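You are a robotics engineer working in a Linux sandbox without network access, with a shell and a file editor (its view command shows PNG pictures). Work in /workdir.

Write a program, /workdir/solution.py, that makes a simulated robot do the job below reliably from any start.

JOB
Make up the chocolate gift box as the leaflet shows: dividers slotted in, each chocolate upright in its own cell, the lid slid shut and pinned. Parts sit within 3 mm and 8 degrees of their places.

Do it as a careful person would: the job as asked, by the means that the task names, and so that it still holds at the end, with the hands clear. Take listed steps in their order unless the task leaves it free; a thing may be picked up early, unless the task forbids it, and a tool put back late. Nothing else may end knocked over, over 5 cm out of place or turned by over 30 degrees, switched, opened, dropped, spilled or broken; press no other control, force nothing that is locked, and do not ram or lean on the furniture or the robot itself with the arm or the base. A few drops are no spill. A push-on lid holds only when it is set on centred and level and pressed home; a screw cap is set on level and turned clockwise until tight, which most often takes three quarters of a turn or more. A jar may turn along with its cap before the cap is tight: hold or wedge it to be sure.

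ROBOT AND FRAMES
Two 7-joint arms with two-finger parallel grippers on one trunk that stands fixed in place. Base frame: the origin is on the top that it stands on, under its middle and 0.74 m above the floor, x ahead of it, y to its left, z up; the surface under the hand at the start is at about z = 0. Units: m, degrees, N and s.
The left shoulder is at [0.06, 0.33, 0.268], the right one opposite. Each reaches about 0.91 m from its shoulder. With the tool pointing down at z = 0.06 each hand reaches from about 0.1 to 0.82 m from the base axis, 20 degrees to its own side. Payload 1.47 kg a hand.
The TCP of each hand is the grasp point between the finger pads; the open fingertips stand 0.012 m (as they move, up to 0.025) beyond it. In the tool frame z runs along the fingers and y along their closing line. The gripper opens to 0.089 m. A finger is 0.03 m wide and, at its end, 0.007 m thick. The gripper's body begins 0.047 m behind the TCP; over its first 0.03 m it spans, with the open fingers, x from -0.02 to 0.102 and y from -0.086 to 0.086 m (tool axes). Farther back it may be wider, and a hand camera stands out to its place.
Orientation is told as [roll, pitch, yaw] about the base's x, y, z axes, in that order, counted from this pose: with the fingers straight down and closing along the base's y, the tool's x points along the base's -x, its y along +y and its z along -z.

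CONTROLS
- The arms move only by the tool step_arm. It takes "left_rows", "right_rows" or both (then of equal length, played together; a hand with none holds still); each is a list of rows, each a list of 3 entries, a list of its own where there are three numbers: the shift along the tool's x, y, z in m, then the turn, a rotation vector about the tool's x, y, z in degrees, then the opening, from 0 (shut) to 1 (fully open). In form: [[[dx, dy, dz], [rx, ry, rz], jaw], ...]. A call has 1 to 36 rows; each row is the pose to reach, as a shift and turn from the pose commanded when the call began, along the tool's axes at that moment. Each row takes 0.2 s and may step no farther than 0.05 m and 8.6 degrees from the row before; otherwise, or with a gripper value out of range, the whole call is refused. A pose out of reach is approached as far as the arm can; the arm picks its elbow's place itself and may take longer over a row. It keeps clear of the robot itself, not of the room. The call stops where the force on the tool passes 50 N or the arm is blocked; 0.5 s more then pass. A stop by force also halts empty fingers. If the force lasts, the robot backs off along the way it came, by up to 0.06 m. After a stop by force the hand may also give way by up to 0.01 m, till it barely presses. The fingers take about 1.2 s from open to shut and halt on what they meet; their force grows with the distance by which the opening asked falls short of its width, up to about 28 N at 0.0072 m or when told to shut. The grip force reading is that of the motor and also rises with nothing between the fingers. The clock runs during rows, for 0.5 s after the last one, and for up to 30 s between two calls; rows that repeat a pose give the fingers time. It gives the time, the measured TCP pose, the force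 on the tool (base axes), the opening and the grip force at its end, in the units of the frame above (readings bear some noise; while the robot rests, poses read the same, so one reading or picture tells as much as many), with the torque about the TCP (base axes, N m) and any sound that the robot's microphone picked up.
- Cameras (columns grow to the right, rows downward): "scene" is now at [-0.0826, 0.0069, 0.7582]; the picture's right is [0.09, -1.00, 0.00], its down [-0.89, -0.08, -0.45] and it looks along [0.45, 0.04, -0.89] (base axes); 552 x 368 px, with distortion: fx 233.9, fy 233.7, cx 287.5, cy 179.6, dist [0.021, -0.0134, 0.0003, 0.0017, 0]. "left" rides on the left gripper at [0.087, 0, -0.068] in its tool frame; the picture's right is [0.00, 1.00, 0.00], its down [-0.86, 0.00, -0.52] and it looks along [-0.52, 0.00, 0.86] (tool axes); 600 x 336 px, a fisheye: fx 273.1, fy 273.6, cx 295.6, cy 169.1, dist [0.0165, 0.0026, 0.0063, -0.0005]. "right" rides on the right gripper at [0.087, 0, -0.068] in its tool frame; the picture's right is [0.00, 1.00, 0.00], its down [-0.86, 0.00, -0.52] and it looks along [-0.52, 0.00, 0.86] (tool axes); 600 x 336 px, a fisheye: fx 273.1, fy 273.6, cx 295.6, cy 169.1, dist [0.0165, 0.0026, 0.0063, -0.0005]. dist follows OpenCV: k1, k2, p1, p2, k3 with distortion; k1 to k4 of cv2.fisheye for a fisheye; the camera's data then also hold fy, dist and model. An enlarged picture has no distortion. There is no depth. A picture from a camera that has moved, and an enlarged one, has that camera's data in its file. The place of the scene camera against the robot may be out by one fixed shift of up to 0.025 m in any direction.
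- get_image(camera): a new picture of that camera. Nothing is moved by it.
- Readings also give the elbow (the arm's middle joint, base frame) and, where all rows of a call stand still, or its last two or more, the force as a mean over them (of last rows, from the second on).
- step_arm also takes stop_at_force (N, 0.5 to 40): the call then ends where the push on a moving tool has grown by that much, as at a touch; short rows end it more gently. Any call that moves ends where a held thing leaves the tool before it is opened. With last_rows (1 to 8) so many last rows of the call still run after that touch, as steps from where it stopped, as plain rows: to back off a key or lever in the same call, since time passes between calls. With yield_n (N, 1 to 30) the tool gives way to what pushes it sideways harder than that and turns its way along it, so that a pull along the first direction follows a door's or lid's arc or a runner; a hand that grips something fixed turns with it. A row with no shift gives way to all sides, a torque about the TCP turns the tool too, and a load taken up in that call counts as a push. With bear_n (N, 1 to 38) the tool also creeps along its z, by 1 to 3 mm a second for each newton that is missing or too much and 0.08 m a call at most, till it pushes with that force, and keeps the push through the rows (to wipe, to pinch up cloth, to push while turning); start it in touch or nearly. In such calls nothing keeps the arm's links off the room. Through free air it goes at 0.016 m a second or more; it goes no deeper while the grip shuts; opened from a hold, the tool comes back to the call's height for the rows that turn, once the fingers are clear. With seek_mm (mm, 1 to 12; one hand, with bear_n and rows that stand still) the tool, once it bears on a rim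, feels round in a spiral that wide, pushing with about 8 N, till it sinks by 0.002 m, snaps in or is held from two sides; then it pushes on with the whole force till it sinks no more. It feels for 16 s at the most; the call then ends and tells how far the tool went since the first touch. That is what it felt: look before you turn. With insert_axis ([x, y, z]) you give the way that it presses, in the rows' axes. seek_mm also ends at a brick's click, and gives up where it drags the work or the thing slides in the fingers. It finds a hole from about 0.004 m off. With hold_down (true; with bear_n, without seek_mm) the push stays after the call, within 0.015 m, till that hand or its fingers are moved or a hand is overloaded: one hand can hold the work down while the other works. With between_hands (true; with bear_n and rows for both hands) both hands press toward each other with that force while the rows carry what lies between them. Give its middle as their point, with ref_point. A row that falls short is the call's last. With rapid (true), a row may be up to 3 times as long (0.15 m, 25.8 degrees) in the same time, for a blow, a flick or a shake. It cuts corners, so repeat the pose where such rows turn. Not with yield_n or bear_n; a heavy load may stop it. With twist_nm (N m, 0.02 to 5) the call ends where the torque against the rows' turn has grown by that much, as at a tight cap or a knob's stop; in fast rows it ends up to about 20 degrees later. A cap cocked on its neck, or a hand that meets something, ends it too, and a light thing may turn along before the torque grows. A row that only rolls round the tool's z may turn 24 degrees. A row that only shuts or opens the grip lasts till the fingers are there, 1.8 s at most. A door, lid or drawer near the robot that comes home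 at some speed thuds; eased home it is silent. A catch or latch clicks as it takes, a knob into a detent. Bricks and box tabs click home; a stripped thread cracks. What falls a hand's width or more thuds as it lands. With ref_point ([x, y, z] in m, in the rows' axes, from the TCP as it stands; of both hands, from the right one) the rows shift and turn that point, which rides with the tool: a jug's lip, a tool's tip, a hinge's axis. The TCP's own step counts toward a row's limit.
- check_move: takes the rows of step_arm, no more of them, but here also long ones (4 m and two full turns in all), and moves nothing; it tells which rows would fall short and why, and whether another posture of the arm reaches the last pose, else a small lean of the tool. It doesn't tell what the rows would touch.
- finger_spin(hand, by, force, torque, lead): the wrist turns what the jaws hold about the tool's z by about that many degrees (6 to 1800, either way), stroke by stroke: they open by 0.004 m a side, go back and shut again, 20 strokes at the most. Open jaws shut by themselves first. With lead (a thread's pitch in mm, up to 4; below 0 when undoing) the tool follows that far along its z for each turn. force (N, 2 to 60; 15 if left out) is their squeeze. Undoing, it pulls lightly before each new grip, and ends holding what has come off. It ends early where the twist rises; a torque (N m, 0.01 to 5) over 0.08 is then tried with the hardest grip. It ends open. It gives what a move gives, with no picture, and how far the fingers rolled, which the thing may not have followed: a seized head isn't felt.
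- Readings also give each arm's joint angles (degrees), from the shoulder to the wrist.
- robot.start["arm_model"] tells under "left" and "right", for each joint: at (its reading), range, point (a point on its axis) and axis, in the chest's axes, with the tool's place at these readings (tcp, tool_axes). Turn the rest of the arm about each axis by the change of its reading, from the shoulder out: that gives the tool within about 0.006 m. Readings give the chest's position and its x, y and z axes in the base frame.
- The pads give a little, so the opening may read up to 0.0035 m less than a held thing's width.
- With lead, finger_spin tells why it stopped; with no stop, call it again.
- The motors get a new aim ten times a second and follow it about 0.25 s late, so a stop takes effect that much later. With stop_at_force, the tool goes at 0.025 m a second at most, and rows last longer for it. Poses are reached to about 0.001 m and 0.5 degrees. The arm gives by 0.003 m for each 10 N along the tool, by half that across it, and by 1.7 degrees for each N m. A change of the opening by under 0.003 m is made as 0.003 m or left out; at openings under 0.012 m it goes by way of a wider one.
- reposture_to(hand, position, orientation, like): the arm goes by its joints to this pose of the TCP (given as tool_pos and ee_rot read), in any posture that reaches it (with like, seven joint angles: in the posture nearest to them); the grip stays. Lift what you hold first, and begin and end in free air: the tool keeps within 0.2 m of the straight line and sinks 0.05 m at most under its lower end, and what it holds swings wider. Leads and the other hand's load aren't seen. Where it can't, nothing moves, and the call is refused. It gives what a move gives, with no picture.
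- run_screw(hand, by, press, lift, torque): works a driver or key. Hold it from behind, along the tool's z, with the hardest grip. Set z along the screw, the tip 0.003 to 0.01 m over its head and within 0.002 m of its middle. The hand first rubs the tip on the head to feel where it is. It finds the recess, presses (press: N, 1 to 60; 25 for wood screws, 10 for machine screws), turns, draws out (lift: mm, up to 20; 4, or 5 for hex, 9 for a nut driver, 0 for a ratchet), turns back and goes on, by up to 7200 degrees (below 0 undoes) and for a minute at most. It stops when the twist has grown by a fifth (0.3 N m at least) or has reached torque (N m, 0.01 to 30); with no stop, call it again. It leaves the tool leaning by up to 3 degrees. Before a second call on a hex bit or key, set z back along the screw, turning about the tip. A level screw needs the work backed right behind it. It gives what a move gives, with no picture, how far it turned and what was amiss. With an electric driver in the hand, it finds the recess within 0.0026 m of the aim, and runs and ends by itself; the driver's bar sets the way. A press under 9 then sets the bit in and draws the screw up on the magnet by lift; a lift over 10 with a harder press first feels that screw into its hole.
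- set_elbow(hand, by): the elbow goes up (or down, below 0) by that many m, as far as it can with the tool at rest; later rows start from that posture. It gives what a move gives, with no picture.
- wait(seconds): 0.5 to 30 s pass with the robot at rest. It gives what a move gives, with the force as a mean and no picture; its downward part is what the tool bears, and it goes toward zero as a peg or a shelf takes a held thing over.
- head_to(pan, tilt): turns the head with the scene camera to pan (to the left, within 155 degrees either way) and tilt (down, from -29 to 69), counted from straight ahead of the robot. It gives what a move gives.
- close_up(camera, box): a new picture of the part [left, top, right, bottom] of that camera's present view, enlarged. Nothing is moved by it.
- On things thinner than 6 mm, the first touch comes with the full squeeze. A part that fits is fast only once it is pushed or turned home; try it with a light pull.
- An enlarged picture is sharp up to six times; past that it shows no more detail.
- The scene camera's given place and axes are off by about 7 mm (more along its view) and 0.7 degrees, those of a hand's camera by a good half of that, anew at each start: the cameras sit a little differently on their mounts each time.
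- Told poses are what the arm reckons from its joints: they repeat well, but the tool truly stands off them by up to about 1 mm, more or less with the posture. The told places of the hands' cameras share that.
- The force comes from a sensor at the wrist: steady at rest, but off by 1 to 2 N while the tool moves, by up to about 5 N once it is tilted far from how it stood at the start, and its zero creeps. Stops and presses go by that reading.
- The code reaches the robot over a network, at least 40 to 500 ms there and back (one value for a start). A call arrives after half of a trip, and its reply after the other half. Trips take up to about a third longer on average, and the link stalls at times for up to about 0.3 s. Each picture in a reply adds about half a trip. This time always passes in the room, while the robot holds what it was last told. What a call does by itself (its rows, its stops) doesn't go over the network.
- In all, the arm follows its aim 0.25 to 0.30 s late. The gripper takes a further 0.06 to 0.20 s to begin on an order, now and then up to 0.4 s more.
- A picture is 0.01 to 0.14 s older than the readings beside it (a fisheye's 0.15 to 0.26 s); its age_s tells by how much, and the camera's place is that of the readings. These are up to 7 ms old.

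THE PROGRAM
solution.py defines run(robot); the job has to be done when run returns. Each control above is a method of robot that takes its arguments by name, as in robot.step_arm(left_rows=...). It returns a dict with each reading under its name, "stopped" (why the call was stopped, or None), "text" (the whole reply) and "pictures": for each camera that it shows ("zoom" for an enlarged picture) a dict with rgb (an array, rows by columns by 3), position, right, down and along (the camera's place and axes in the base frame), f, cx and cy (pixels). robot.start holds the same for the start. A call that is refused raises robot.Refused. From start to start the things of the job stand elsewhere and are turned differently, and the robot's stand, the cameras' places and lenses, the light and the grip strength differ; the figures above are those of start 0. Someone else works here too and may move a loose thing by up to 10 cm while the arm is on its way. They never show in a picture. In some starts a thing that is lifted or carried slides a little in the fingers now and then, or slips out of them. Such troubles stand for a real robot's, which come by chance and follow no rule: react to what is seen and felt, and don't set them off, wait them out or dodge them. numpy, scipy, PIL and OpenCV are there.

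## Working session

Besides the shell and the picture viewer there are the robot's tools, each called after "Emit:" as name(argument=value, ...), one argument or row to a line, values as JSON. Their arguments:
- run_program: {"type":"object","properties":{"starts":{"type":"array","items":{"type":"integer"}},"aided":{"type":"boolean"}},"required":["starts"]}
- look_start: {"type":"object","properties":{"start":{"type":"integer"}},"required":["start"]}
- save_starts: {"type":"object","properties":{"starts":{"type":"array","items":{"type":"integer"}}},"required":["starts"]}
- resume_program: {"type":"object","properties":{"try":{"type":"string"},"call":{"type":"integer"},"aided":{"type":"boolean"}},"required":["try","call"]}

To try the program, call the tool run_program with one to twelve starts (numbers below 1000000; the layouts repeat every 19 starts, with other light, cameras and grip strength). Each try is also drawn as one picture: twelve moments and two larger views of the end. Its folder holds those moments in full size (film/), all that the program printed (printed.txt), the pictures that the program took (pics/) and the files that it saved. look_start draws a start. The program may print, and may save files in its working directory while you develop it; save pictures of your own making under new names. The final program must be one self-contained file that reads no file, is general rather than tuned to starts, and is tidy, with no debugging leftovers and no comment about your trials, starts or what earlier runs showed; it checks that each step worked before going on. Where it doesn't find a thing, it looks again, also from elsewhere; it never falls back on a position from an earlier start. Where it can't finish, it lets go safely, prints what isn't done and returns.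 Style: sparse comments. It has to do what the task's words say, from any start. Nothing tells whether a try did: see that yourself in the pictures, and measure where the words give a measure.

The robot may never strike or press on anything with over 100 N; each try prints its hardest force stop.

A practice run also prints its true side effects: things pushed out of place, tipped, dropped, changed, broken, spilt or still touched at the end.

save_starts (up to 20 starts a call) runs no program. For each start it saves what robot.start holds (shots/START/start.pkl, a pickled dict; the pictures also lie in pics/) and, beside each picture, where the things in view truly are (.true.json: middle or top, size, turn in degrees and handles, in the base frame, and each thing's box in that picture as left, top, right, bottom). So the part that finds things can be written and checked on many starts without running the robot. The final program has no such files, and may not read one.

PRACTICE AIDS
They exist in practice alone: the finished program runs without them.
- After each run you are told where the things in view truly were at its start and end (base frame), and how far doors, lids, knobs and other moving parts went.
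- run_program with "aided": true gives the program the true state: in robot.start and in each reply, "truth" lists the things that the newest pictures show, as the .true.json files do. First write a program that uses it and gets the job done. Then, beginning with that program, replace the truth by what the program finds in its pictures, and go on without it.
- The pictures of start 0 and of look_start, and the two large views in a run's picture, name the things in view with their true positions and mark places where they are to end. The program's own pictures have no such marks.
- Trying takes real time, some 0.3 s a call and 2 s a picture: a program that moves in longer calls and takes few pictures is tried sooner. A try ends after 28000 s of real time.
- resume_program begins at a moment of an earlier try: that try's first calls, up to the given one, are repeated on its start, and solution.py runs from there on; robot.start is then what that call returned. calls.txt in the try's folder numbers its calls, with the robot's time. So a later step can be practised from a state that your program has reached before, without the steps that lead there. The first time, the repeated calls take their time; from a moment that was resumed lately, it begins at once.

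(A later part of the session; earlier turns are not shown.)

Emit:
run_program(
  starts=[21,23,25,27,28,30,32,33,34,35],
  aided=true,
)

```text
start 21: the program ran to its end; ended at 182 s after 130 calls; force stops 0; side effects: none; picture: runs/011_start21/film.png
truly, at the start (base frame, m): wooden chocolate box middle [0.289, -0.095, 0.023], turned -93.0 degrees; long divider middle [0.308, -0.494, 0.019], turned -96.0 degrees; long divider middle [0.35, -0.498, 0.019], turned -96.0 degrees; short divider middle [0.392, -0.503, 0.019], turned -96.0 degrees; short divider middle [0.434, -0.508, 0.019], turned -96.0 degrees; moss chocolate middle [0.203, 0.31, 0.013], turned -79.0 degrees; toadstool chocolate middle [0.204, 0.149, 0.026], turned -77.0 degrees; stump chocolate middle [0.191, 0.057, 0.012], turned 1.0 degrees; snowdrop chocolate middle [0.424, -0.112, 0.014], turned -131.0 degrees; acorn chocolate middle [0.296, 0.042, 0.018], turned 146.0 degrees; moss chocolate middle [0.33, 0.336, 0.013], turned 77.0 degrees; toadstool chocolate middle [0.293, 0.217, 0.026], turned -110.0 degrees; stump chocolate middle [0.383, 0.233, 0.013], turned 97.0 degrees; snowdrop chocolate middle [0.415, 0.082, 0.011], turned 99.0 degrees; sliding lid middle [0.322, -0.292, 0.009], turned -96.0 degrees; toadstool lock pin middle [0.469, 0.207, 0.006], turned 124.0 degrees
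truly, at the end (base frame, m): wooden chocolate box middle [0.289, -0.095, 0.023], turned -93.0 degrees; long divider middle [0.308, -0.494, 0.019], turned -96.0 degrees; long divider middle [0.35, -0.498, 0.019], turned -96.0 degrees; short divider middle [0.392, -0.503, 0.019], turned -96.0 degrees; short divider middle [0.434, -0.508, 0.019], turned -96.0 degrees; moss chocolate middle [0.203, 0.31, 0.013], turned -79.0 degrees; toadstool chocolate middle [0.204, 0.149, 0.026], turned -77.0 degrees; stump chocolate middle [0.191, 0.057, 0.012], turned 1.0 degrees; snowdrop chocolate middle [0.424, -0.112, 0.014], turned -131.0 degrees; acorn chocolate middle [0.296, 0.042, 0.018], turned 146.0 degrees; moss chocolate middle [0.33, 0.336, 0.013], turned 77.0 degrees; toadstool chocolate middle [0.293, 0.217, 0.026], turned -110.0 degrees; stump chocolate middle [0.383, 0.233, 0.013], turned 97.0 degrees; snowdrop chocolate middle [0.415, 0.082, 0.011], turned 99.0 degrees; sliding lid middle [0.322, -0.292, 0.009], turned -96.0 degrees; toadstool lock pin middle [0.469, 0.207, 0.006], turned 124.0 degrees

start 23: the program ran to its end; ended at 259 s after 151 calls; force stops 0; side effects: none; picture: runs/011_start23/film.png
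truly, at the start (base frame, m): wooden chocolate box middle [0.185, -0.104, 0.023], turned -88.0 degrees; long divider middle [0.116, -0.513, 0.019], turned -103.0 degrees; long divider middle [0.157, -0.522, 0.019], turned -103.0 degrees; short divider middle [0.198, -0.532, 0.019], turned -103.0 degrees; short divider middle [0.239, -0.541, 0.019], turned -103.0 degrees; moss chocolate middle [0.257, 0.198, 0.013], turned 136.0 degrees; toadstool chocolate middle [0.06, -0.08, 0.014], turned -132.0 degrees; stump chocolate middle [0.305, -0.023, 0.012], turned -11.0 degrees; snowdrop chocolate middle [0.32, 0.05, 0.011], turned -46.0 degrees; acorn chocolate middle [0.077, 0.046, 0.013], turned -85.0 degrees; moss chocolate middle [0.206, 0.153, 0.025], turned 111.0 degrees; toadstool chocolate middle [0.082, 0.095, 0.013], turned -83.0 degrees; stump chocolate middle [0.116, 0.237, 0.012], turned 151.0 degrees; snowdrop chocolate middle [0.068, -0.204, 0.014], turned 30.0 degrees; sliding lid middle [0.228, -0.306, 0.009], turned -89.0 degrees; toadstool lock pin middle [0.016, 0.189, 0.006], turned -143.0 degrees
truly, at the end (base frame, m): wooden chocolate box middle [0.185, -0.104, 0.023], turned -88.0 degrees; long divider middle [0.157, -0.522, 0.019], turned -103.0 degrees; short divider middle [0.198, -0.532, 0.019], turned -103.0 degrees; short divider middle [0.239, -0.541, 0.019], turned -103.0 degrees; moss chocolate middle [0.257, 0.198, 0.013], turned 136.0 degrees; toadstool chocolate middle [0.06, -0.08, 0.014], turned -132.0 degrees; stump chocolate middle [0.305, -0.023, 0.012], turned -11.0 degrees; snowdrop chocolate middle [0.32, 0.05, 0.011], turned -46.0 degrees; acorn chocolate middle [0.077, 0.046, 0.013], turned -85.0 degrees; moss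 chocolate middle [0.206, 0.153, 0.025], turned 111.0 degrees; toadstool chocolate middle [0.082, 0.095, 0.013], turned -83.0 degrees; stump chocolate middle [0.116, 0.237, 0.012], turned 151.0 degrees; snowdrop chocolate middle [0.068, -0.204, 0.014], turned 30.0 degrees; sliding lid middle [0.228, -0.306, 0.009], turned -89.0 degrees; toadstool lock pin middle [0.016, 0.189, 0.006], turned -143.0 degrees; pin block middle [0.198, 0.229, 0.017], turned -90.0 degrees

start 25: the program ran to its end; ended at 195 s after 130 calls; force stops 0; side effects: none; picture: runs/011_start25/film.png
truly, at the start (base frame, m): wooden chocolate box middle [0.365, -0.025, 0.023], turned -94.0 degrees; long divider middle [0.188, -0.44, 0.019], turned -62.0 degrees; long divider middle [0.225, -0.42, 0.019], turned -62.0 degrees; short divider middle [0.262, -0.4, 0.019], turned -62.0 degrees; short divider middle [0.299, -0.38, 0.019], turned -62.0 degrees; moss chocolate middle [0.404, 0.331, 0.013], turned 59.0 degrees; toadstool chocolate middle [0.245, 0.22, 0.014], turned 90.0 degrees; stump chocolate middle [0.235, 0.029, 0.012], turned 116.0 degrees; snowdrop chocolate middle [0.361, 0.235, 0.026], turned -6.0 degrees; acorn chocolate middle [0.308, 0.242, 0.027], turned 119.0 degrees; moss chocolate middle [0.245, 0.102, 0.013], turned 1.0 degrees; toadstool chocolate middle [0.461, 0.1, 0.014], turned -174.0 degrees; stump chocolate middle [0.38, 0.409, 0.012], turned 33.0 degrees; snowdrop chocolate middle [0.473, 0.266, 0.014], turned 150.0 degrees; sliding lid middle [0.243, -0.205, 0.009], turned -89.0 degrees; toadstool lock pin middle [0.302, 0.387, 0.006], turned 107.0 degrees
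truly, at the end (base frame, m): wooden chocolate box middle [0.365, -0.025, 0.023], turned -94.0 degrees; long divider middle [0.188, -0.44, 0.019], turned -62.0 degrees; long divider middle [0.225, -0.42, 0.019], turned -62.0 degrees; short divider middle [0.262, -0.4, 0.019], turned -62.0 degrees; short divider middle [0.299, -0.38, 0.019], turned -62.0 degrees; moss chocolate middle [0.404, 0.331, 0.013], turned 59.0 degrees; toadstool chocolate middle [0.245, 0.22, 0.014], turned 90.0 degrees; stump chocolate middle [0.235, 0.029, 0.012], turned 116.0 degrees; snowdrop chocolate middle [0.361, 0.235, 0.026], turned -6.0 degrees; acorn chocolate middle [0.308, 0.242, 0.027], turned 119.0 degrees; moss chocolate middle [0.245, 0.102, 0.013], turned 1.0 degrees; toadstool chocolate middle [0.461, 0.1, 0.014], turned -174.0 degrees; stump chocolate middle [0.38, 0.409, 0.012], turned 33.0 degrees; snowdrop chocolate middle [0.473, 0.266, 0.014], turned 150.0 degrees; sliding lid middle [0.243, -0.205, 0.009], turned -89.0 degrees; toadstool lock pin middle [0.302, 0.387, 0.006], turned 107.0 degrees

start 27: the program ran to its end; ended at 202 s after 132 calls; force stops 0; side effects: none; picture: runs/011_start27/film.png
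truly, at the start (base frame, m): wooden chocolate box middle [0.373, -0.045, 0.023], turned -90.0 degrees; long divider middle [0.186, -0.418, 0.019], turned -76.0 degrees; long divider middle [0.226, -0.408, 0.019], turned -76.0 degrees; short divider middle [0.267, -0.398, 0.019], turned -76.0 degrees; short divider middle [0.308, -0.387, 0.019], turned -76.0 degrees; moss chocolate middle [0.309, 0.131, 0.025], turned -132.0 degrees; toadstool chocolate middle [0.476, 0.168, 0.014], turned 121.0 degrees; stump chocolate middle [0.357, 0.402, 0.012], turned -97.0 degrees; snowdrop chocolate middle [0.474, 0.083, 0.014], turned -68.0 degrees; acorn chocolate middle [0.205, -0.063, 0.015], turned -93.0 degrees; moss chocolate middle [0.322, 0.219, 0.025], turned 179.0 degrees; toadstool chocolate middle [0.279, 0.35, 0.014], turned -63.0 degrees; stump chocolate middle [0.468, 0.296, 0.012], turned -15.0 degrees; snowdrop chocolate middle [0.238, 0.25, 0.014], turned -20.0 degrees; sliding lid middle [0.335, -0.225, 0.009], turned -90.0 degrees; toadstool lock pin middle [0.4, 0.374, 0.03], turned -16.0 degrees
truly, at the end (base frame, m): wooden chocolate box middle [0.373, -0.045, 0.023], turned -90.0 degrees; long divider middle [0.186, -0.418, 0.019], turned -76.0 degrees; long divider middle [0.226, -0.408, 0.019], turned -76.0 degrees; short divider middle [0.267, -0.398, 0.019], turned -76.0 degrees; short divider middle [0.308, -0.387, 0.019], turned -76.0 degrees; moss chocolate middle [0.309, 0.131, 0.025], turned -132.0 degrees; toadstool chocolate middle [0.476, 0.168, 0.014], turned 121.0 degrees; stump chocolate middle [0.357, 0.402, 0.012], turned -97.0 degrees; snowdrop chocolate middle [0.474, 0.083, 0.014], turned -68.0 degrees; acorn chocolate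 middle [0.205, -0.063, 0.015], turned -93.0 degrees; moss chocolate middle [0.322, 0.219, 0.025], turned 179.0 degrees; toadstool chocolate middle [0.279, 0.35, 0.014], turned -63.0 degrees; stump chocolate middle [0.468, 0.296, 0.012], turned -15.0 degrees; snowdrop chocolate middle [0.238, 0.25, 0.014], turned -20.0 degrees; sliding lid middle [0.335, -0.225, 0.009], turned -90.0 degrees; toadstool lock pin middle [0.4, 0.374, 0.03], turned -16.0 degrees

start 28: the program ran to its end; ended at 246 s after 130 calls; force stops 0; side effects: none; picture: runs/011_start28/film.png
truly, at the start (base frame, m): wooden chocolate box middle [0.348, -0.026, 0.023], turned -90.0 degrees; long divider middle [0.336, -0.401, 0.019], turned -116.0 degrees; long divider middle [0.374, -0.42, 0.019], turned -116.0 degrees; short divider middle [0.412, -0.438, 0.019], turned -116.0 degrees; short divider middle [0.45, -0.456, 0.019], turned -116.0 degrees; moss chocolate middle [0.455, 0.181, 0.015], turned 31.0 degrees; toadstool chocolate middle [0.324, 0.421, 0.014], turned -104.0 degrees; stump chocolate middle [0.237, -0.075, 0.012], turned -138.0 degrees; snowdrop chocolate middle [0.461, -0.064, 0.014], turned 101.0 degrees; acorn chocolate middle [0.214, 0.278, 0.015], turned -27.0 degrees; moss chocolate middle [0.331, 0.094, 0.025], turned 115.0 degrees; toadstool chocolate middle [0.412, 0.344, 0.014], turned -83.0 degrees; stump chocolate middle [0.461, -0.137, 0.012], turned -59.0 degrees; snowdrop chocolate middle [0.204, -0.011, 0.014], turned 75.0 degrees; sliding lid middle [0.298, -0.222, 0.009], turned 24.0 degrees; toadstool lock pin middle [0.163, 0.231, 0.006], turned -173.0 degrees
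truly, at the end (base frame, m): wooden chocolate box middle [0.348, -0.026, 0.023], turned -90.0 degrees; long divider middle [0.336, -0.401, 0.019], turned -116.0 degrees; long divider middle [0.374, -0.42, 0.019], turned -116.0 degrees; short divider middle [0.412, -0.438, 0.019], turned -116.0 degrees; short divider middle [0.45, -0.456, 0.019], turned -116.0 degrees; moss chocolate middle [0.455, 0.181, 0.015], turned 31.0 degrees; toadstool chocolate middle [0.324, 0.421, 0.014], turned -104.0 degrees; stump chocolate middle [0.237, -0.075, 0.012], turned -138.0 degrees; snowdrop chocolate middle [0.461, -0.064, 0.014], turned 101.0 degrees; acorn chocolate middle [0.214, 0.278, 0.015], turned -27.0 degrees; moss chocolate middle [0.379, 0.14, 0.025], turned 108.0 degrees; toadstool chocolate middle [0.412, 0.344, 0.014], turned -83.0 degrees; stump chocolate middle [0.461, -0.137, 0.012], turned -59.0 degrees; snowdrop chocolate middle [0.204, -0.011, 0.014], turned 75.0 degrees; sliding lid middle [0.298, -0.222, 0.009], turned 24.0 degrees; toadstool lock pin middle [0.163, 0.231, 0.006], turned -173.0 degrees

start 30: the program ran to its end; ended at 241 s after 139 calls; force stops 0; side effects: none; picture: runs/011_start30/film.png
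truly, at the start (base frame, m): wooden chocolate box middle [0.278, -0.129, 0.023], turned -98.0 degrees; long divider middle [0.143, -0.546, 0.019], turned -68.0 degrees; long divider middle [0.182, -0.53, 0.019], turned -68.0 degrees; short divider middle [0.221, -0.514, 0.019], turned -68.0 degrees; short divider middle [0.259, -0.498, 0.019], turned -68.0 degrees; moss chocolate middle [0.238, 0.313, 0.013], turned 18.0 degrees; toadstool chocolate middle [0.348, 0.054, 0.014], turned 21.0 degrees; stump chocolate middle [0.271, 0.132, 0.024], turned 100.0 degrees; snowdrop chocolate middle [0.126, 0.178, 0.014], turned 135.0 degrees; acorn chocolate middle [0.101, -0.092, 0.015], turned -31.0 degrees; moss chocolate middle [0.141, -0.174, 0.013], turned -169.0 degrees; toadstool chocolate middle [0.318, -0.033, 0.013], turned -4.0 degrees; stump chocolate middle [0.363, 0.198, 0.012], turned -167.0 degrees; snowdrop chocolate middle [0.191, 0.15, 0.026], turned 27.0 degrees; sliding lid middle [0.242, -0.328, 0.009], turned -97.0 degrees; toadstool lock pin middle [0.324, 0.358, 0.006], turned -151.0 degrees
truly, at the end (base frame, m): wooden chocolate box middle [0.278, -0.129, 0.023], turned -98.0 degrees; long divider middle [0.143, -0.546, 0.019], turned -68.0 degrees; long divider middle [0.182, -0.53, 0.019], turned -68.0 degrees; short divider middle [0.221, -0.514, 0.019], turned -68.0 degrees; short divider middle [0.259, -0.498, 0.019], turned -68.0 degrees; moss chocolate middle [0.238, 0.313, 0.013], turned 18.0 degrees; toadstool chocolate middle [0.348, 0.054, 0.014], turned 21.0 degrees; stump chocolate middle [0.271, 0.132, 0.024], turned 100.0 degrees; snowdrop chocolate middle [0.126, 0.178, 0.014], turned 135.0 degrees; acorn chocolate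 middle [0.101, -0.092, 0.015], turned -31.0 degrees; moss chocolate middle [0.141, -0.174, 0.013], turned -169.0 degrees; toadstool chocolate middle [0.318, -0.033, 0.013], turned -4.0 degrees; stump chocolate middle [0.363, 0.198, 0.012], turned -167.0 degrees; snowdrop chocolate middle [0.191, 0.15, 0.026], turned 27.0 degrees; sliding lid middle [0.242, -0.328, 0.009], turned -97.0 degrees; toadstool lock pin middle [0.324, 0.358, 0.006], turned -151.0 degrees

start 32: the program ran to its end; ended at 203 s after 136 calls; force stops 0; side effects: none; picture: runs/011_start32/film.png
truly, at the start (base frame, m): wooden chocolate box middle [0.301, -0.231, 0.023], turned -90.0 degrees; long divider middle [0.296, -0.599, 0.019], turned -101.0 degrees; long divider middle [0.337, -0.607, 0.019], turned -101.0 degrees; short divider middle [0.378, -0.615, 0.019], turned -101.0 degrees; short divider middle [0.419, -0.623, 0.019], turned -101.0 degrees; moss chocolate middle [0.214, 0.049, 0.025], turned 9.0 degrees; toadstool chocolate middle [0.35, 0.19, 0.014], turned 10.0 degrees; stump chocolate middle [0.418, -0.103, 0.012], turned -91.0 degrees; snowdrop chocolate middle [0.169, -0.311, 0.014], turned 77.0 degrees; acorn chocolate middle [0.144, -0.243, 0.015], turned -50.0 degrees; moss chocolate middle [0.417, 0.129, 0.013], turned -6.0 degrees; toadstool chocolate middle [0.209, 0.139, 0.014], turned -46.0 degrees; stump chocolate middle [0.418, 0.0, 0.012], turned -105.0 degrees; snowdrop chocolate middle [0.368, 0.036, 0.026], turned -171.0 degrees; sliding lid middle [0.317, -0.422, 0.009], turned -99.0 degrees; toadstool lock pin middle [0.267, 0.195, 0.006], turned 49.0 degrees
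truly, at the end (base frame, m): wooden chocolate box middle [0.301, -0.231, 0.023], turned -90.0 degrees; long divider middle [0.296, -0.599, 0.019], turned -101.0 degrees; long divider middle [0.337, -0.607, 0.019], turned -101.0 degrees; short divider middle [0.378, -0.615, 0.019], turned -101.0 degrees; short divider middle [0.419, -0.623, 0.019], turned -101.0 degrees; moss chocolate middle [0.214, 0.049, 0.025], turned 9.0 degrees; toadstool chocolate middle [0.35, 0.19, 0.014], turned 10.0 degrees; stump chocolate middle [0.418, -0.103, 0.012], turned -91.0 degrees; snowdrop chocolate middle [0.169, -0.311, 0.014], turned 77.0 degrees; acorn chocolate middle [0.144, -0.243, 0.015], turned -50.0 degrees; moss chocolate middle [0.417, 0.129, 0.013], turned -6.0 degrees; toadstool chocolate middle [0.209, 0.139, 0.014], turned -46.0 degrees; stump chocolate middle [0.418, 0.0, 0.012], turned -105.0 degrees; snowdrop chocolate middle [0.368, 0.036, 0.026], turned -171.0 degrees; sliding lid middle [0.317, -0.422, 0.009], turned -99.0 degrees; toadstool lock pin middle [0.267, 0.195, 0.006], turned 49.0 degrees

start 33: the program ran to its end; ended at 188 s after 130 calls; force stops 0; side effects: none; picture: runs/011_start33/film.png
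truly, at the start (base frame, m): wooden chocolate box middle [0.347, 0.057, 0.023], turned -91.0 degrees; long divider middle [0.325, -0.32, 0.019], turned -110.0 degrees; long divider middle [0.364, -0.334, 0.019], turned -110.0 degrees; short divider middle [0.404, -0.348, 0.019], turned -110.0 degrees; short divider middle [0.443, -0.362, 0.019], turned -110.0 degrees; moss chocolate middle [0.309, 0.425, 0.014], turned 93.0 degrees; toadstool chocolate middle [0.469, 0.052, 0.014], turned 30.0 degrees; stump chocolate middle [0.264, 0.403, 0.012], turned 1.0 degrees; snowdrop chocolate middle [0.474, 0.166, 0.014], turned 179.0 degrees; acorn chocolate middle [0.312, 0.212, 0.027], turned -135.0 degrees; moss chocolate middle [0.462, 0.249, 0.013], turned -85.0 degrees; toadstool chocolate middle [0.37, 0.507, 0.014], turned 141.0 degrees; stump chocolate middle [0.231, 0.1, 0.012], turned -174.0 degrees; snowdrop chocolate middle [0.229, 0.233, 0.011], turned 41.0 degrees; sliding lid middle [0.392, -0.13, 0.009], turned -78.0 degrees; toadstool lock pin middle [0.184, 0.39, 0.006], turned 16.0 degrees
truly, at the end (base frame, m): wooden chocolate box middle [0.347, 0.057, 0.023], turned -91.0 degrees; long divider middle [0.325, -0.32, 0.019], turned -110.0 degrees; long divider middle [0.364, -0.334, 0.019], turned -110.0 degrees; short divider middle [0.404, -0.348, 0.019], turned -110.0 degrees; short divider middle [0.443, -0.362, 0.019], turned -110.0 degrees; moss chocolate middle [0.31, 0.424, 0.014], turned 93.0 degrees; toadstool chocolate middle [0.469, 0.052, 0.014], turned 30.0 degrees; stump chocolate middle [0.264, 0.403, 0.012], turned 1.0 degrees; snowdrop chocolate middle [0.474, 0.166, 0.014], turned 179.0 degrees; acorn chocolate middle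 [0.312, 0.212, 0.027], turned -135.0 degrees; moss chocolate middle [0.462, 0.249, 0.013], turned -85.0 degrees; toadstool chocolate middle [0.37, 0.507, 0.014], turned 141.0 degrees; stump chocolate middle [0.231, 0.1, 0.012], turned -174.0 degrees; snowdrop chocolate middle [0.229, 0.233, 0.011], turned 41.0 degrees; sliding lid middle [0.392, -0.13, 0.009], turned -78.0 degrees; toadstool lock pin middle [0.184, 0.39, 0.006], turned 16.0 degrees

start 34: the program ran to its end; ended at 226 s after 132 calls; force stops 0; side effects: none; picture: runs/011_start34/film.png
truly, at the start (base frame, m): wooden chocolate box middle [0.344, -0.032, 0.023], turned -83.0 degrees; long divider middle [0.259, -0.417, 0.019], turned -93.0 degrees; long divider middle [0.3, -0.419, 0.019], turned -93.0 degrees; short divider middle [0.342, -0.421, 0.019], turned -93.0 degrees; short divider middle [0.384, -0.423, 0.019], turned -93.0 degrees; moss chocolate middle [0.36, 0.244, 0.025], turned -72.0 degrees; toadstool chocolate middle [0.398, 0.4, 0.014], turned 151.0 degrees; stump chocolate middle [0.2, 0.1, 0.012], turned 8.0 degrees; snowdrop chocolate middle [0.344, 0.409, 0.014], turned 40.0 degrees; acorn chocolate middle [0.225, -0.082, 0.015], turned 92.0 degrees; moss chocolate middle [0.203, 0.284, 0.013], turned 157.0 degrees; toadstool chocolate middle [0.473, 0.055, 0.014], turned 9.0 degrees; stump chocolate middle [0.416, 0.149, 0.017], turned 138.0 degrees; snowdrop chocolate middle [0.19, 0.028, 0.014], turned -157.0 degrees; sliding lid middle [0.392, -0.223, 0.009], turned -94.0 degrees; toadstool lock pin middle [0.554, 0.317, 0.006], turned -4.0 degrees
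truly, at the end (base frame, m): wooden chocolate box middle [0.344, -0.032, 0.023], turned -83.0 degrees; long divider middle [0.259, -0.417, 0.019], turned -93.0 degrees; long divider middle [0.3, -0.419, 0.019], turned -93.0 degrees; short divider middle [0.342, -0.421, 0.019], turned -93.0 degrees; short divider middle [0.384, -0.423, 0.019], turned -93.0 degrees; moss chocolate middle [0.36, 0.244, 0.025], turned -72.0 degrees; toadstool chocolate middle [0.398, 0.4, 0.014], turned 151.0 degrees; stump chocolate middle [0.2, 0.1, 0.012], turned 8.0 degrees; snowdrop chocolate middle [0.344, 0.409, 0.014], turned 40.0 degrees; acorn chocolate middle [0.225, -0.082, 0.015], turned 92.0 degrees; moss chocolate middle [0.203, 0.284, 0.013], turned 157.0 degrees; toadstool chocolate middle [0.473, 0.055, 0.014], turned 9.0 degrees; stump chocolate middle [0.416, 0.149, 0.017], turned 138.0 degrees; snowdrop chocolate middle [0.19, 0.028, 0.014], turned -157.0 degrees; sliding lid middle [0.392, -0.223, 0.009], turned -94.0 degrees; toadstool lock pin middle [0.554, 0.317, 0.006], turned -4.0 degrees

start 35: the program ran to its end; ended at 185 s after 133 calls; force stops 0; side effects: none; picture: runs/011_start35/film.png
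truly, at the start (base frame, m): wooden chocolate box middle [0.345, -0.033, 0.023], turned -87.0 degrees; long divider middle [0.242, -0.447, 0.019], turned -79.0 degrees; long divider middle [0.283, -0.439, 0.019], turned -79.0 degrees; short divider middle [0.324, -0.432, 0.019], turned -79.0 degrees; short divider middle [0.366, -0.424, 0.019], turned -79.0 degrees; moss chocolate middle [0.463, 0.121, 0.013], turned 37.0 degrees; toadstool chocolate middle [0.172, 0.201, 0.014], turned 157.0 degrees; stump chocolate middle [0.427, 0.316, 0.012], turned -62.0 degrees; snowdrop chocolate middle [0.255, 0.07, 0.011], turned 169.0 degrees; acorn chocolate middle [0.463, -0.11, 0.015], turned -71.0 degrees; moss chocolate middle [0.21, 0.03, 0.013], turned 119.0 degrees; toadstool chocolate middle [0.232, 0.308, 0.013], turned -123.0 degrees; stump chocolate middle [0.5, 0.259, 0.012], turned -68.0 degrees; snowdrop chocolate middle [0.392, 0.213, 0.011], turned 48.0 degrees; sliding lid middle [0.271, -0.234, 0.009], turned -89.0 degrees; toadstool lock pin middle [0.246, 0.347, 0.006], turned 42.0 degrees
truly, at the end (base frame, m): wooden chocolate box middle [0.345, -0.033, 0.023], turned -87.0 degrees; long divider middle [0.242, -0.447, 0.019], turned -79.0 degrees; long divider middle [0.283, -0.439, 0.019], turned -79.0 degrees; short divider middle [0.324, -0.432, 0.019], turned -79.0 degrees; short divider middle [0.366, -0.424, 0.019], turned -79.0 degrees; moss chocolate middle [0.463, 0.121, 0.013], turned 37.0 degrees; toadstool chocolate middle [0.172, 0.201, 0.014], turned 157.0 degrees; stump chocolate middle [0.427, 0.316, 0.012], turned -62.0 degrees; snowdrop chocolate middle [0.255, 0.07, 0.011], turned 169.0 degrees; acorn chocolate middle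 [0.463, -0.11, 0.015], turned -71.0 degrees; moss chocolate middle [0.21, 0.03, 0.013], turned 119.0 degrees; toadstool chocolate middle [0.232, 0.308, 0.013], turned -123.0 degrees; stump chocolate middle [0.5, 0.259, 0.012], turned -68.0 degrees; snowdrop chocolate middle [0.392, 0.213, 0.011], turned 48.0 degrees; sliding lid middle [0.271, -0.234, 0.009], turned -89.0 degrees; toadstool lock pin middle [0.246, 0.347, 0.006], turned 42.0 degrees
```

```bash
cd /workdir && wc -l src/*.py && cat build.sh && cat src/10_head.py src/15_shapes.py src/17_things.py
```

```text
  110 src/10_head.py
   92 src/15_shapes.py
   83 src/17_things.py
  160 src/20_arm.py
  184 src/30_vision.py
  179 src/40_plan.py
  122 src/50_find.py
   30 src/base0.py
   31 src/dbg0.py
   27 src/e1.py
   39 src/e2.py
   32 src/e3.py
   17 src/e4.py
   27 src/e5.py
 1133 total
#!/bin/bash
# build.sh [exp.py ...]: concatenates the parts (and experiment overrides) into solution.py
cd /workdir; : > solution.py; first=1
for f in src/[0-9][0-9]_*.py "$@"; do [ $first = 1 ] || printf '\n\n' >> solution.py; first=0; cat $f >> solution.py; done
python3 -m py_compile solution.py && wc -l solution.py
cat src/[0-9][0-9]_*.py > lib.py
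"""Makes up the chocolate gift box: dividers, nine chocolates, sliding lid and lock pin.

Lengths are in metres and angles in degrees; a pose is a 4 x 4 matrix.
"""
import functools
import itertools
import math

import cv2
import numpy as np
from scipy import ndimage
from scipy.optimize import least_squares
from scipy.spatial.transform import Rotation

MM = 0.001
X, Y, Z = np.eye(3)


class Setback(Exception):
    """A step did not work; it may be tried again."""


# ---------------------------------------------------------------- geometry

def unit(v):
    v = np.asarray(v, float)
    return v / np.maximum(np.linalg.norm(v, axis=-1, keepdims=True), 1e-12)


def norm(v):
    return np.linalg.norm(v, axis=-1)


def wrap(angle, period=360):
    return (angle + period / 2) % period - period / 2


def heading(v):
    return np.degrees(np.arctan2(v[..., 1], v[..., 0]))


def toward(angle):
    return np.array([math.cos(math.radians(angle)), math.sin(math.radians(angle)), 0.0])


def angle_between(a, b):
    return math.degrees(math.acos(np.clip(unit(a) @ unit(b), -1, 1)))


def rot(vector):
    return Rotation.from_rotvec(vector, degrees=True).as_matrix()


def rotvec(matrix):
    return Rotation.from_matrix(matrix).as_rotvec(degrees=True)


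def pose(position=(0, 0, 0), axes=None):
    T = np.eye(4)
    T[:3, 3] = position
    if axes is not None:
        T[:3, :3] = axes
    return T


def flat_pose(x, y, yaw, z=0.0):
    return pose((x, y, z), rot(yaw * Z))


def inv(T):
    return pose(-T[:3, :3].T @ T[:3, 3], T[:3, :3].T)


def apply(T, points):
    return np.asarray(points) @ T[:3, :3].T + T[:3, 3]


def shifted(T, by):
    return pose(by) @ T


def turned(T, vector, about):
    return pose(about) @ pose(axes=rot(vector)) @ pose(-np.asarray(about)) @ T


def nudged(T, delta):
    """T moved by a shift and a rotation vector, both in its own axes."""
    return T @ pose(delta[:3], rot(delta[3:6]))


def offset(A, B):
    D = inv(A) @ B
    return np.r_[D[:3, 3], rotvec(D[:3, :3])]


def between(A, B, step=0.04, turn=8.0):
    """Poses on the straight way from A (left out) to B."""
    d = offset(A, B)
    n = max(1, math.ceil(norm(d[:3]) / step), math.ceil(norm(d[3:]) / turn))
    return [nudged(A, d * (k + 1) / n) for k in range(n)]


def tool_axes(yaw, lean=0.0):
    """Fingers down, the camera on the side opposite to heading yaw; a positive lean raises the camera."""
    return rot(yaw * Z) @ rot(lean * Y) @ np.diag([-1.0, 1.0, -1.0])


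def block(xs, ys, zs):
    """An axis-parallel block as its low and high corner, from ranges in mm."""
    return np.array([sorted(xs), sorted(ys), sorted(zs)], float).T * MM
# ---------------------------------------------------------------- shapes

def blocked(points, eye, blocks):
    """Which of the points are hidden from the eye by one of the blocks."""
    sight = (eye - points)[:, None]
    sight = np.where(abs(sight) < 1e-9, 1e-9, sight)
    a = (blocks[:, 0] + 0.15 * MM - points[:, None]) / sight
    b = (blocks[:, 1] - 0.15 * MM - points[:, None]) / sight
    enter, leave = np.minimum(a, b).max(2), np.maximum(a, b).min(2)
    return ((leave > np.maximum(enter, 0)) & (enter < 1)).any(1)


class Solid:
    """A shape made of blocks, with points and directions along its edges."""

    def __init__(self, blocks, spacing=2.5 * MM):
        self.blocks = np.array(blocks)
        self.hulls = [np.array(list(itertools.product(*part.T))) for part in self.blocks]
        points, directions = [], []
        for part, hull in zip(self.blocks, self.hulls):
            for along, u, v in ((X, Y, Z), (Y, Z, X), (Z, X, Y)):
                length = (part[1] - part[0]) @ along
                count = max(3, round(length / spacing))
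                run = np.outer((np.arange(count) + 0.5) / count * length, along)
                edge = (hull[hull @ along == part[0] @ along][:, None] + run).reshape(-1, 3)
                around = edge[:, None, None] + 0.05 * MM * np.array([u + v, u - v, v - u, -u - v])[:, None]
                filled = ((around > self.blocks[:, 0]) & (around < self.blocks[:, 1])).all(3).any(2)
                points.append(edge[filled.sum(1) % 2 == 1])
                directions.append(np.tile(along, (len(points[-1]), 1)))
        self.points, self.directions = np.concatenate(points), np.concatenate(directions)


class Lathe:
    """A shape that is round about its z axis, from pairs of height and radius in mm."""

    blocks = np.zeros((0, 2, 3))

    def __init__(self, *profile):
        self.z, self.r = np.array(profile).T * MM
        ring = np.array([toward(angle) for angle in range(0, 360, 20)])
        self.points = np.concatenate([r * ring + z * Z for z, r in zip(self.z, self.r)])
        self.hulls = [self.points]
        self.radius, self.height = self.r.max(), self.z.max()

    def extent(self, cosine):
        """How far the shape reaches in directions at this cosine to its axis."""
        cosine = np.clip(cosine, -1, 1)[..., None]
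        return (self.z * cosine + self.r * np.sqrt(1 - cosine ** 2)).max(-1)


def box_shape():
    blocks = [block((-80, 80), (-75.5, 75.5), (0, 5.1)),
              block((-80, -73.2), (-75.5, 75.5), (41.6, 45.8)), block((-80, -76.5), (-75.5, 75.5), (36.9, 41.6))]
    for s in (-1, 1):
        blocks += [block((-80, 80), (s * 68.05, s * 75.5), (5.1, 36.9)),
                   block((s * 72.5, s * 80), (-68.05, 68.05), (5.1, 36.9)),
                   block((-76.5, 68), (s * 71.2, s * 75.5), (36.9, 41.6)),
                   block((68, 80), (s * 72.3, s * 75.5), (36.9, 41.6)),
                   block((-73.2, 68), (s * 68.65, s * 75.5), (41.6, 45.8))]
        blocks += [block(xs, (s * 64.55, s * 68.05), (5.1, 36.9)) for xs in ((-72.5, -25.5), (-21.5, 21.5), (25.5, 72.5))]
        blocks += [block((s * 69.05, s * 72.5), ys, (5.1, 36.9)) for ys in ((-64.55, -24), (-20, 20), (24, 64.55))]
    return Solid(blocks)


def divider_shape(half, notch, teeth):
    spans = ((-half, -notch - 2), (2 - notch, notch - 2), (notch + 2, half))
    return Solid([block((-half, half), (-1.5, 1.5), (0, -teeth))] + [block(xs, (-1.5, 1.5), (0, teeth)) for xs in spans])


def fingertip(gap):
    """How far the fingertips stand beyond the TCP at this opening."""
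    return math.sqrt(0.055 ** 2 - (gap / 2 - 0.0089) ** 2) - 0.03


def hand_blocks(gap):
    tip, g = fingertip(gap) / MM, gap / MM
    blocks = [block((-24, 24), (-46, 46), (-44, -77)), block((-34, 34), (-46, 46), (-77, -150)),
              block((-50, -30), (-18, 18), (-75, -110)), block((72, 103), (-14, 14), (-57, -92))]
    for s in (-1, 1):
        blocks += [block((-15, 15), (s * g / 2, s * (g / 2 + 7)), (tip, tip - 42)),
                   block((-9, 9), (s * (g / 2 + 7), s * (g / 2 + 14)), (tip - 7.5, tip - 42)),
                   block((-14, 14), (s * g / 2, s * (g / 2 + 30)), (tip - 42, tip - 56)),
                   block((-9, 9), (s * 20, s * (49 + 0.38 * g)), (tip - 56, -77))]
    return np.array(blocks)


@functools.cache
def hand_points(gap):
    """Points on the outside of the fingers, and of the rest of the hand."""
    blocks = hand_blocks(gap)
    slim = blocks[:, 1, 2] > 0
    return Solid(blocks[slim], 7 * MM).points, Solid(blocks[~slim], 20 * MM).points[::2]
# ---------------------------------------------------------------- the things

# Hue, saturation and lightness, once the table has been made its usual blue.
COLOURS = {
    "table": ((-180, -90), (0.06, 9), (-9, 9)),
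    "glass": ((-150, -131), (0.06, 9), (-9, 9)),
    "pale": ((-180, 180), (0, 0.075), (-0.45, 9)),
    "cream": ((35, 110), (0.065, 0.2), (-0.4, 9)),
    "red": ((-25, 14), (0.3, 9), (-9, 9)),
    "bark": ((-25, 60), (0.035, 0.3), (-9, -0.5)),
    "brown": ((14, 45), (0.12, 0.7), (-9, -0.1)),
    "wood": ((28, 55), (0.2, 0.75), (-9, 9)),
    "tan": ((55, 88), (0.16, 0.5), (-9, 9)),
    "gold": ((45, 90), (0.5, 9), (-9, 9)),
    "green": ((90, 135), (0.22, 9), (-9, 9)),
}


class Kind:
    """A kind of thing. Its looks from above, at height z, are patches of colour that stand out from their rims."""

    def __init__(self, name, shape, z, *patches):
        self.name, self.shape, self.z, self.patches = name, shape, z * MM, patches
        self.colours = patches[0][0] if patches else None


class Thing:
    def __init__(self, kind, T):
        self.kind, self.shape, self.T = kind, kind.shape, T

    @property
    def middle(self):
        return apply(self.T, (self.shape.points.min(0) + self.shape.points.max(0)) / 2)

    @property
    def tilt(self):
        return angle_between(self.T[:3, 2], Z)


def patch(colours, xs, ys, rim=0, weight=1.0):
    return colours, block(xs, ys, (0, 0))[:, :2], rim * MM, weight


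def chocolate(name, colours, *profile):
    return Kind(name, Lathe(*profile), 18, patch(colours, (-12, 12), (-12, 12), 14))


def plain(name, colours, x, y, z):
    return Kind(name, Solid([block((-x, x), (-y, y), (0, z))]), z, patch(colours, (-x, x), (-y, y), 10))


# The box's x points to the side where the lid goes in, its y to the back row.
FLOOR, LEDGE, PIN_X = 5.1 * MM, 36.9 * MM, 74.3 * MM
BOX = Kind("box", box_shape(), 44, patch("wood", (-80, 80), (-75.5, 75.5), 10))
LID = Kind("lid", Solid([block((68.75, 79.85), (-70.8, 70.8), (3, 18)), block((-75.5, 79.85), (-71, 71), (0, 3))]), 15,
           patch("wood", (68.75, 79.85), (-71, 71), 8), patch("glass", (-75, 65), (-71, 71), 20, 0.3))
LONG = Kind("long divider", divider_shape(71.9, 23.5, 9.8), 3, patch("tan", (-72, 72), (-10, 10), 6))
SHORT = Kind("short divider", divider_shape(67.4, 22, -9.8), 3, patch("tan", (-67.5, 67.5), (-10, 10), 6))
PIN = Kind("pin", Lathe((0, 1.3), (5, 2.5), (28, 2.5), (28, 4.7), (35, 4.7), (35, 8.6), (39.5, 9), (44, 7.2), (47, 4), (48, 1)),
           12, patch("red", (-7, 7), (-7, 7), 7))
TOADSTOOL = chocolate("toadstool", "red", (0, 12.5), (1.5, 14), (13, 14), (20, 11.5), (25, 6.5), (27, 1.5))
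MOSS = chocolate("moss", "green", (0, 9), (5.5, 14), (15, 14), (21, 11), (25, 6), (26, 1.5))
SNOWDROP = chocolate("snowdrop", "cream", (0, 12), (2, 14), (12, 14), (20, 8.8), (28, 1))
ACORN = chocolate("acorn", "gold brown", (0, 10), (3, 14.3), (11, 14.3), (19, 12), (25, 7), (29, 1))
STUMP = chocolate("stump", "bark brown wood tan", (0, 14.4), (4, 13.3), (23, 13.2), (24, 12))
RACK = plain("rack", "tan", 45, 82.5, 15.6)
SLAB = plain("slab", "pale", 85, 85, 12)
HOLDER = Kind("pin holder", Lathe((0, 24), (34, 24)), 32, patch("tan", (-20, 20), (-20, 20), 14))
LEAFLET = Kind("leaflet", Solid([block((0.64 * z, 195), (-212, 212), (z, z + 10)) for z in range(0, 260, 10)], 1.0), 0,
               patch("pale cream", (0, 20), (-210, 210)), patch("table", (-20, 0), (-210, 210)),
               patch("table", (0, 20), (215, 240), weight=0.4), patch("table", (0, 20), (-215, -240), weight=0.4))
MAST = Kind("mast", Solid([block((-65, 48), (-52, 52), (0, 62)), block((-60, 81), (-30, 30), (0, 112)),
                           block((-120, 25), (-25, 25), (0, 900))], 1.0), 0)
ARM_BASE = Kind("arm base", Lathe((0, 52), (340, 52)), 0)
ARM_FOOT = Kind("arm foot", Lathe((0, 64), (12, 64)), 0)

DIVIDER_Z = FLOOR + 9.8 * MM
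ROWS = {1: (TOADSTOOL, STUMP, SNOWDROP), 0: (SNOWDROP, ACORN, MOSS), -1: (MOSS, TOADSTOOL, STUMP)}
# The leaflet's steps: each part, and its place in the box's frame.
STEPS = [(LONG, flat_pose(0, y, 0, DIVIDER_Z)) for y in (0.022, -0.022)]
STEPS += [(SHORT, flat_pose(x, 0, 90, DIVIDER_Z)) for x in (-0.0235, 0.0235)]
STEPS += [(ROWS[j][i + 1], pose((0.047 * i, 0.044 * j, FLOOR))) for j in ROWS for i in (-1, 1, 0)]
STEPS += [(LID, pose((0, 0, LEDGE))), (PIN, pose((PIN_X, 0, LEDGE - 10 * MM)))]
```

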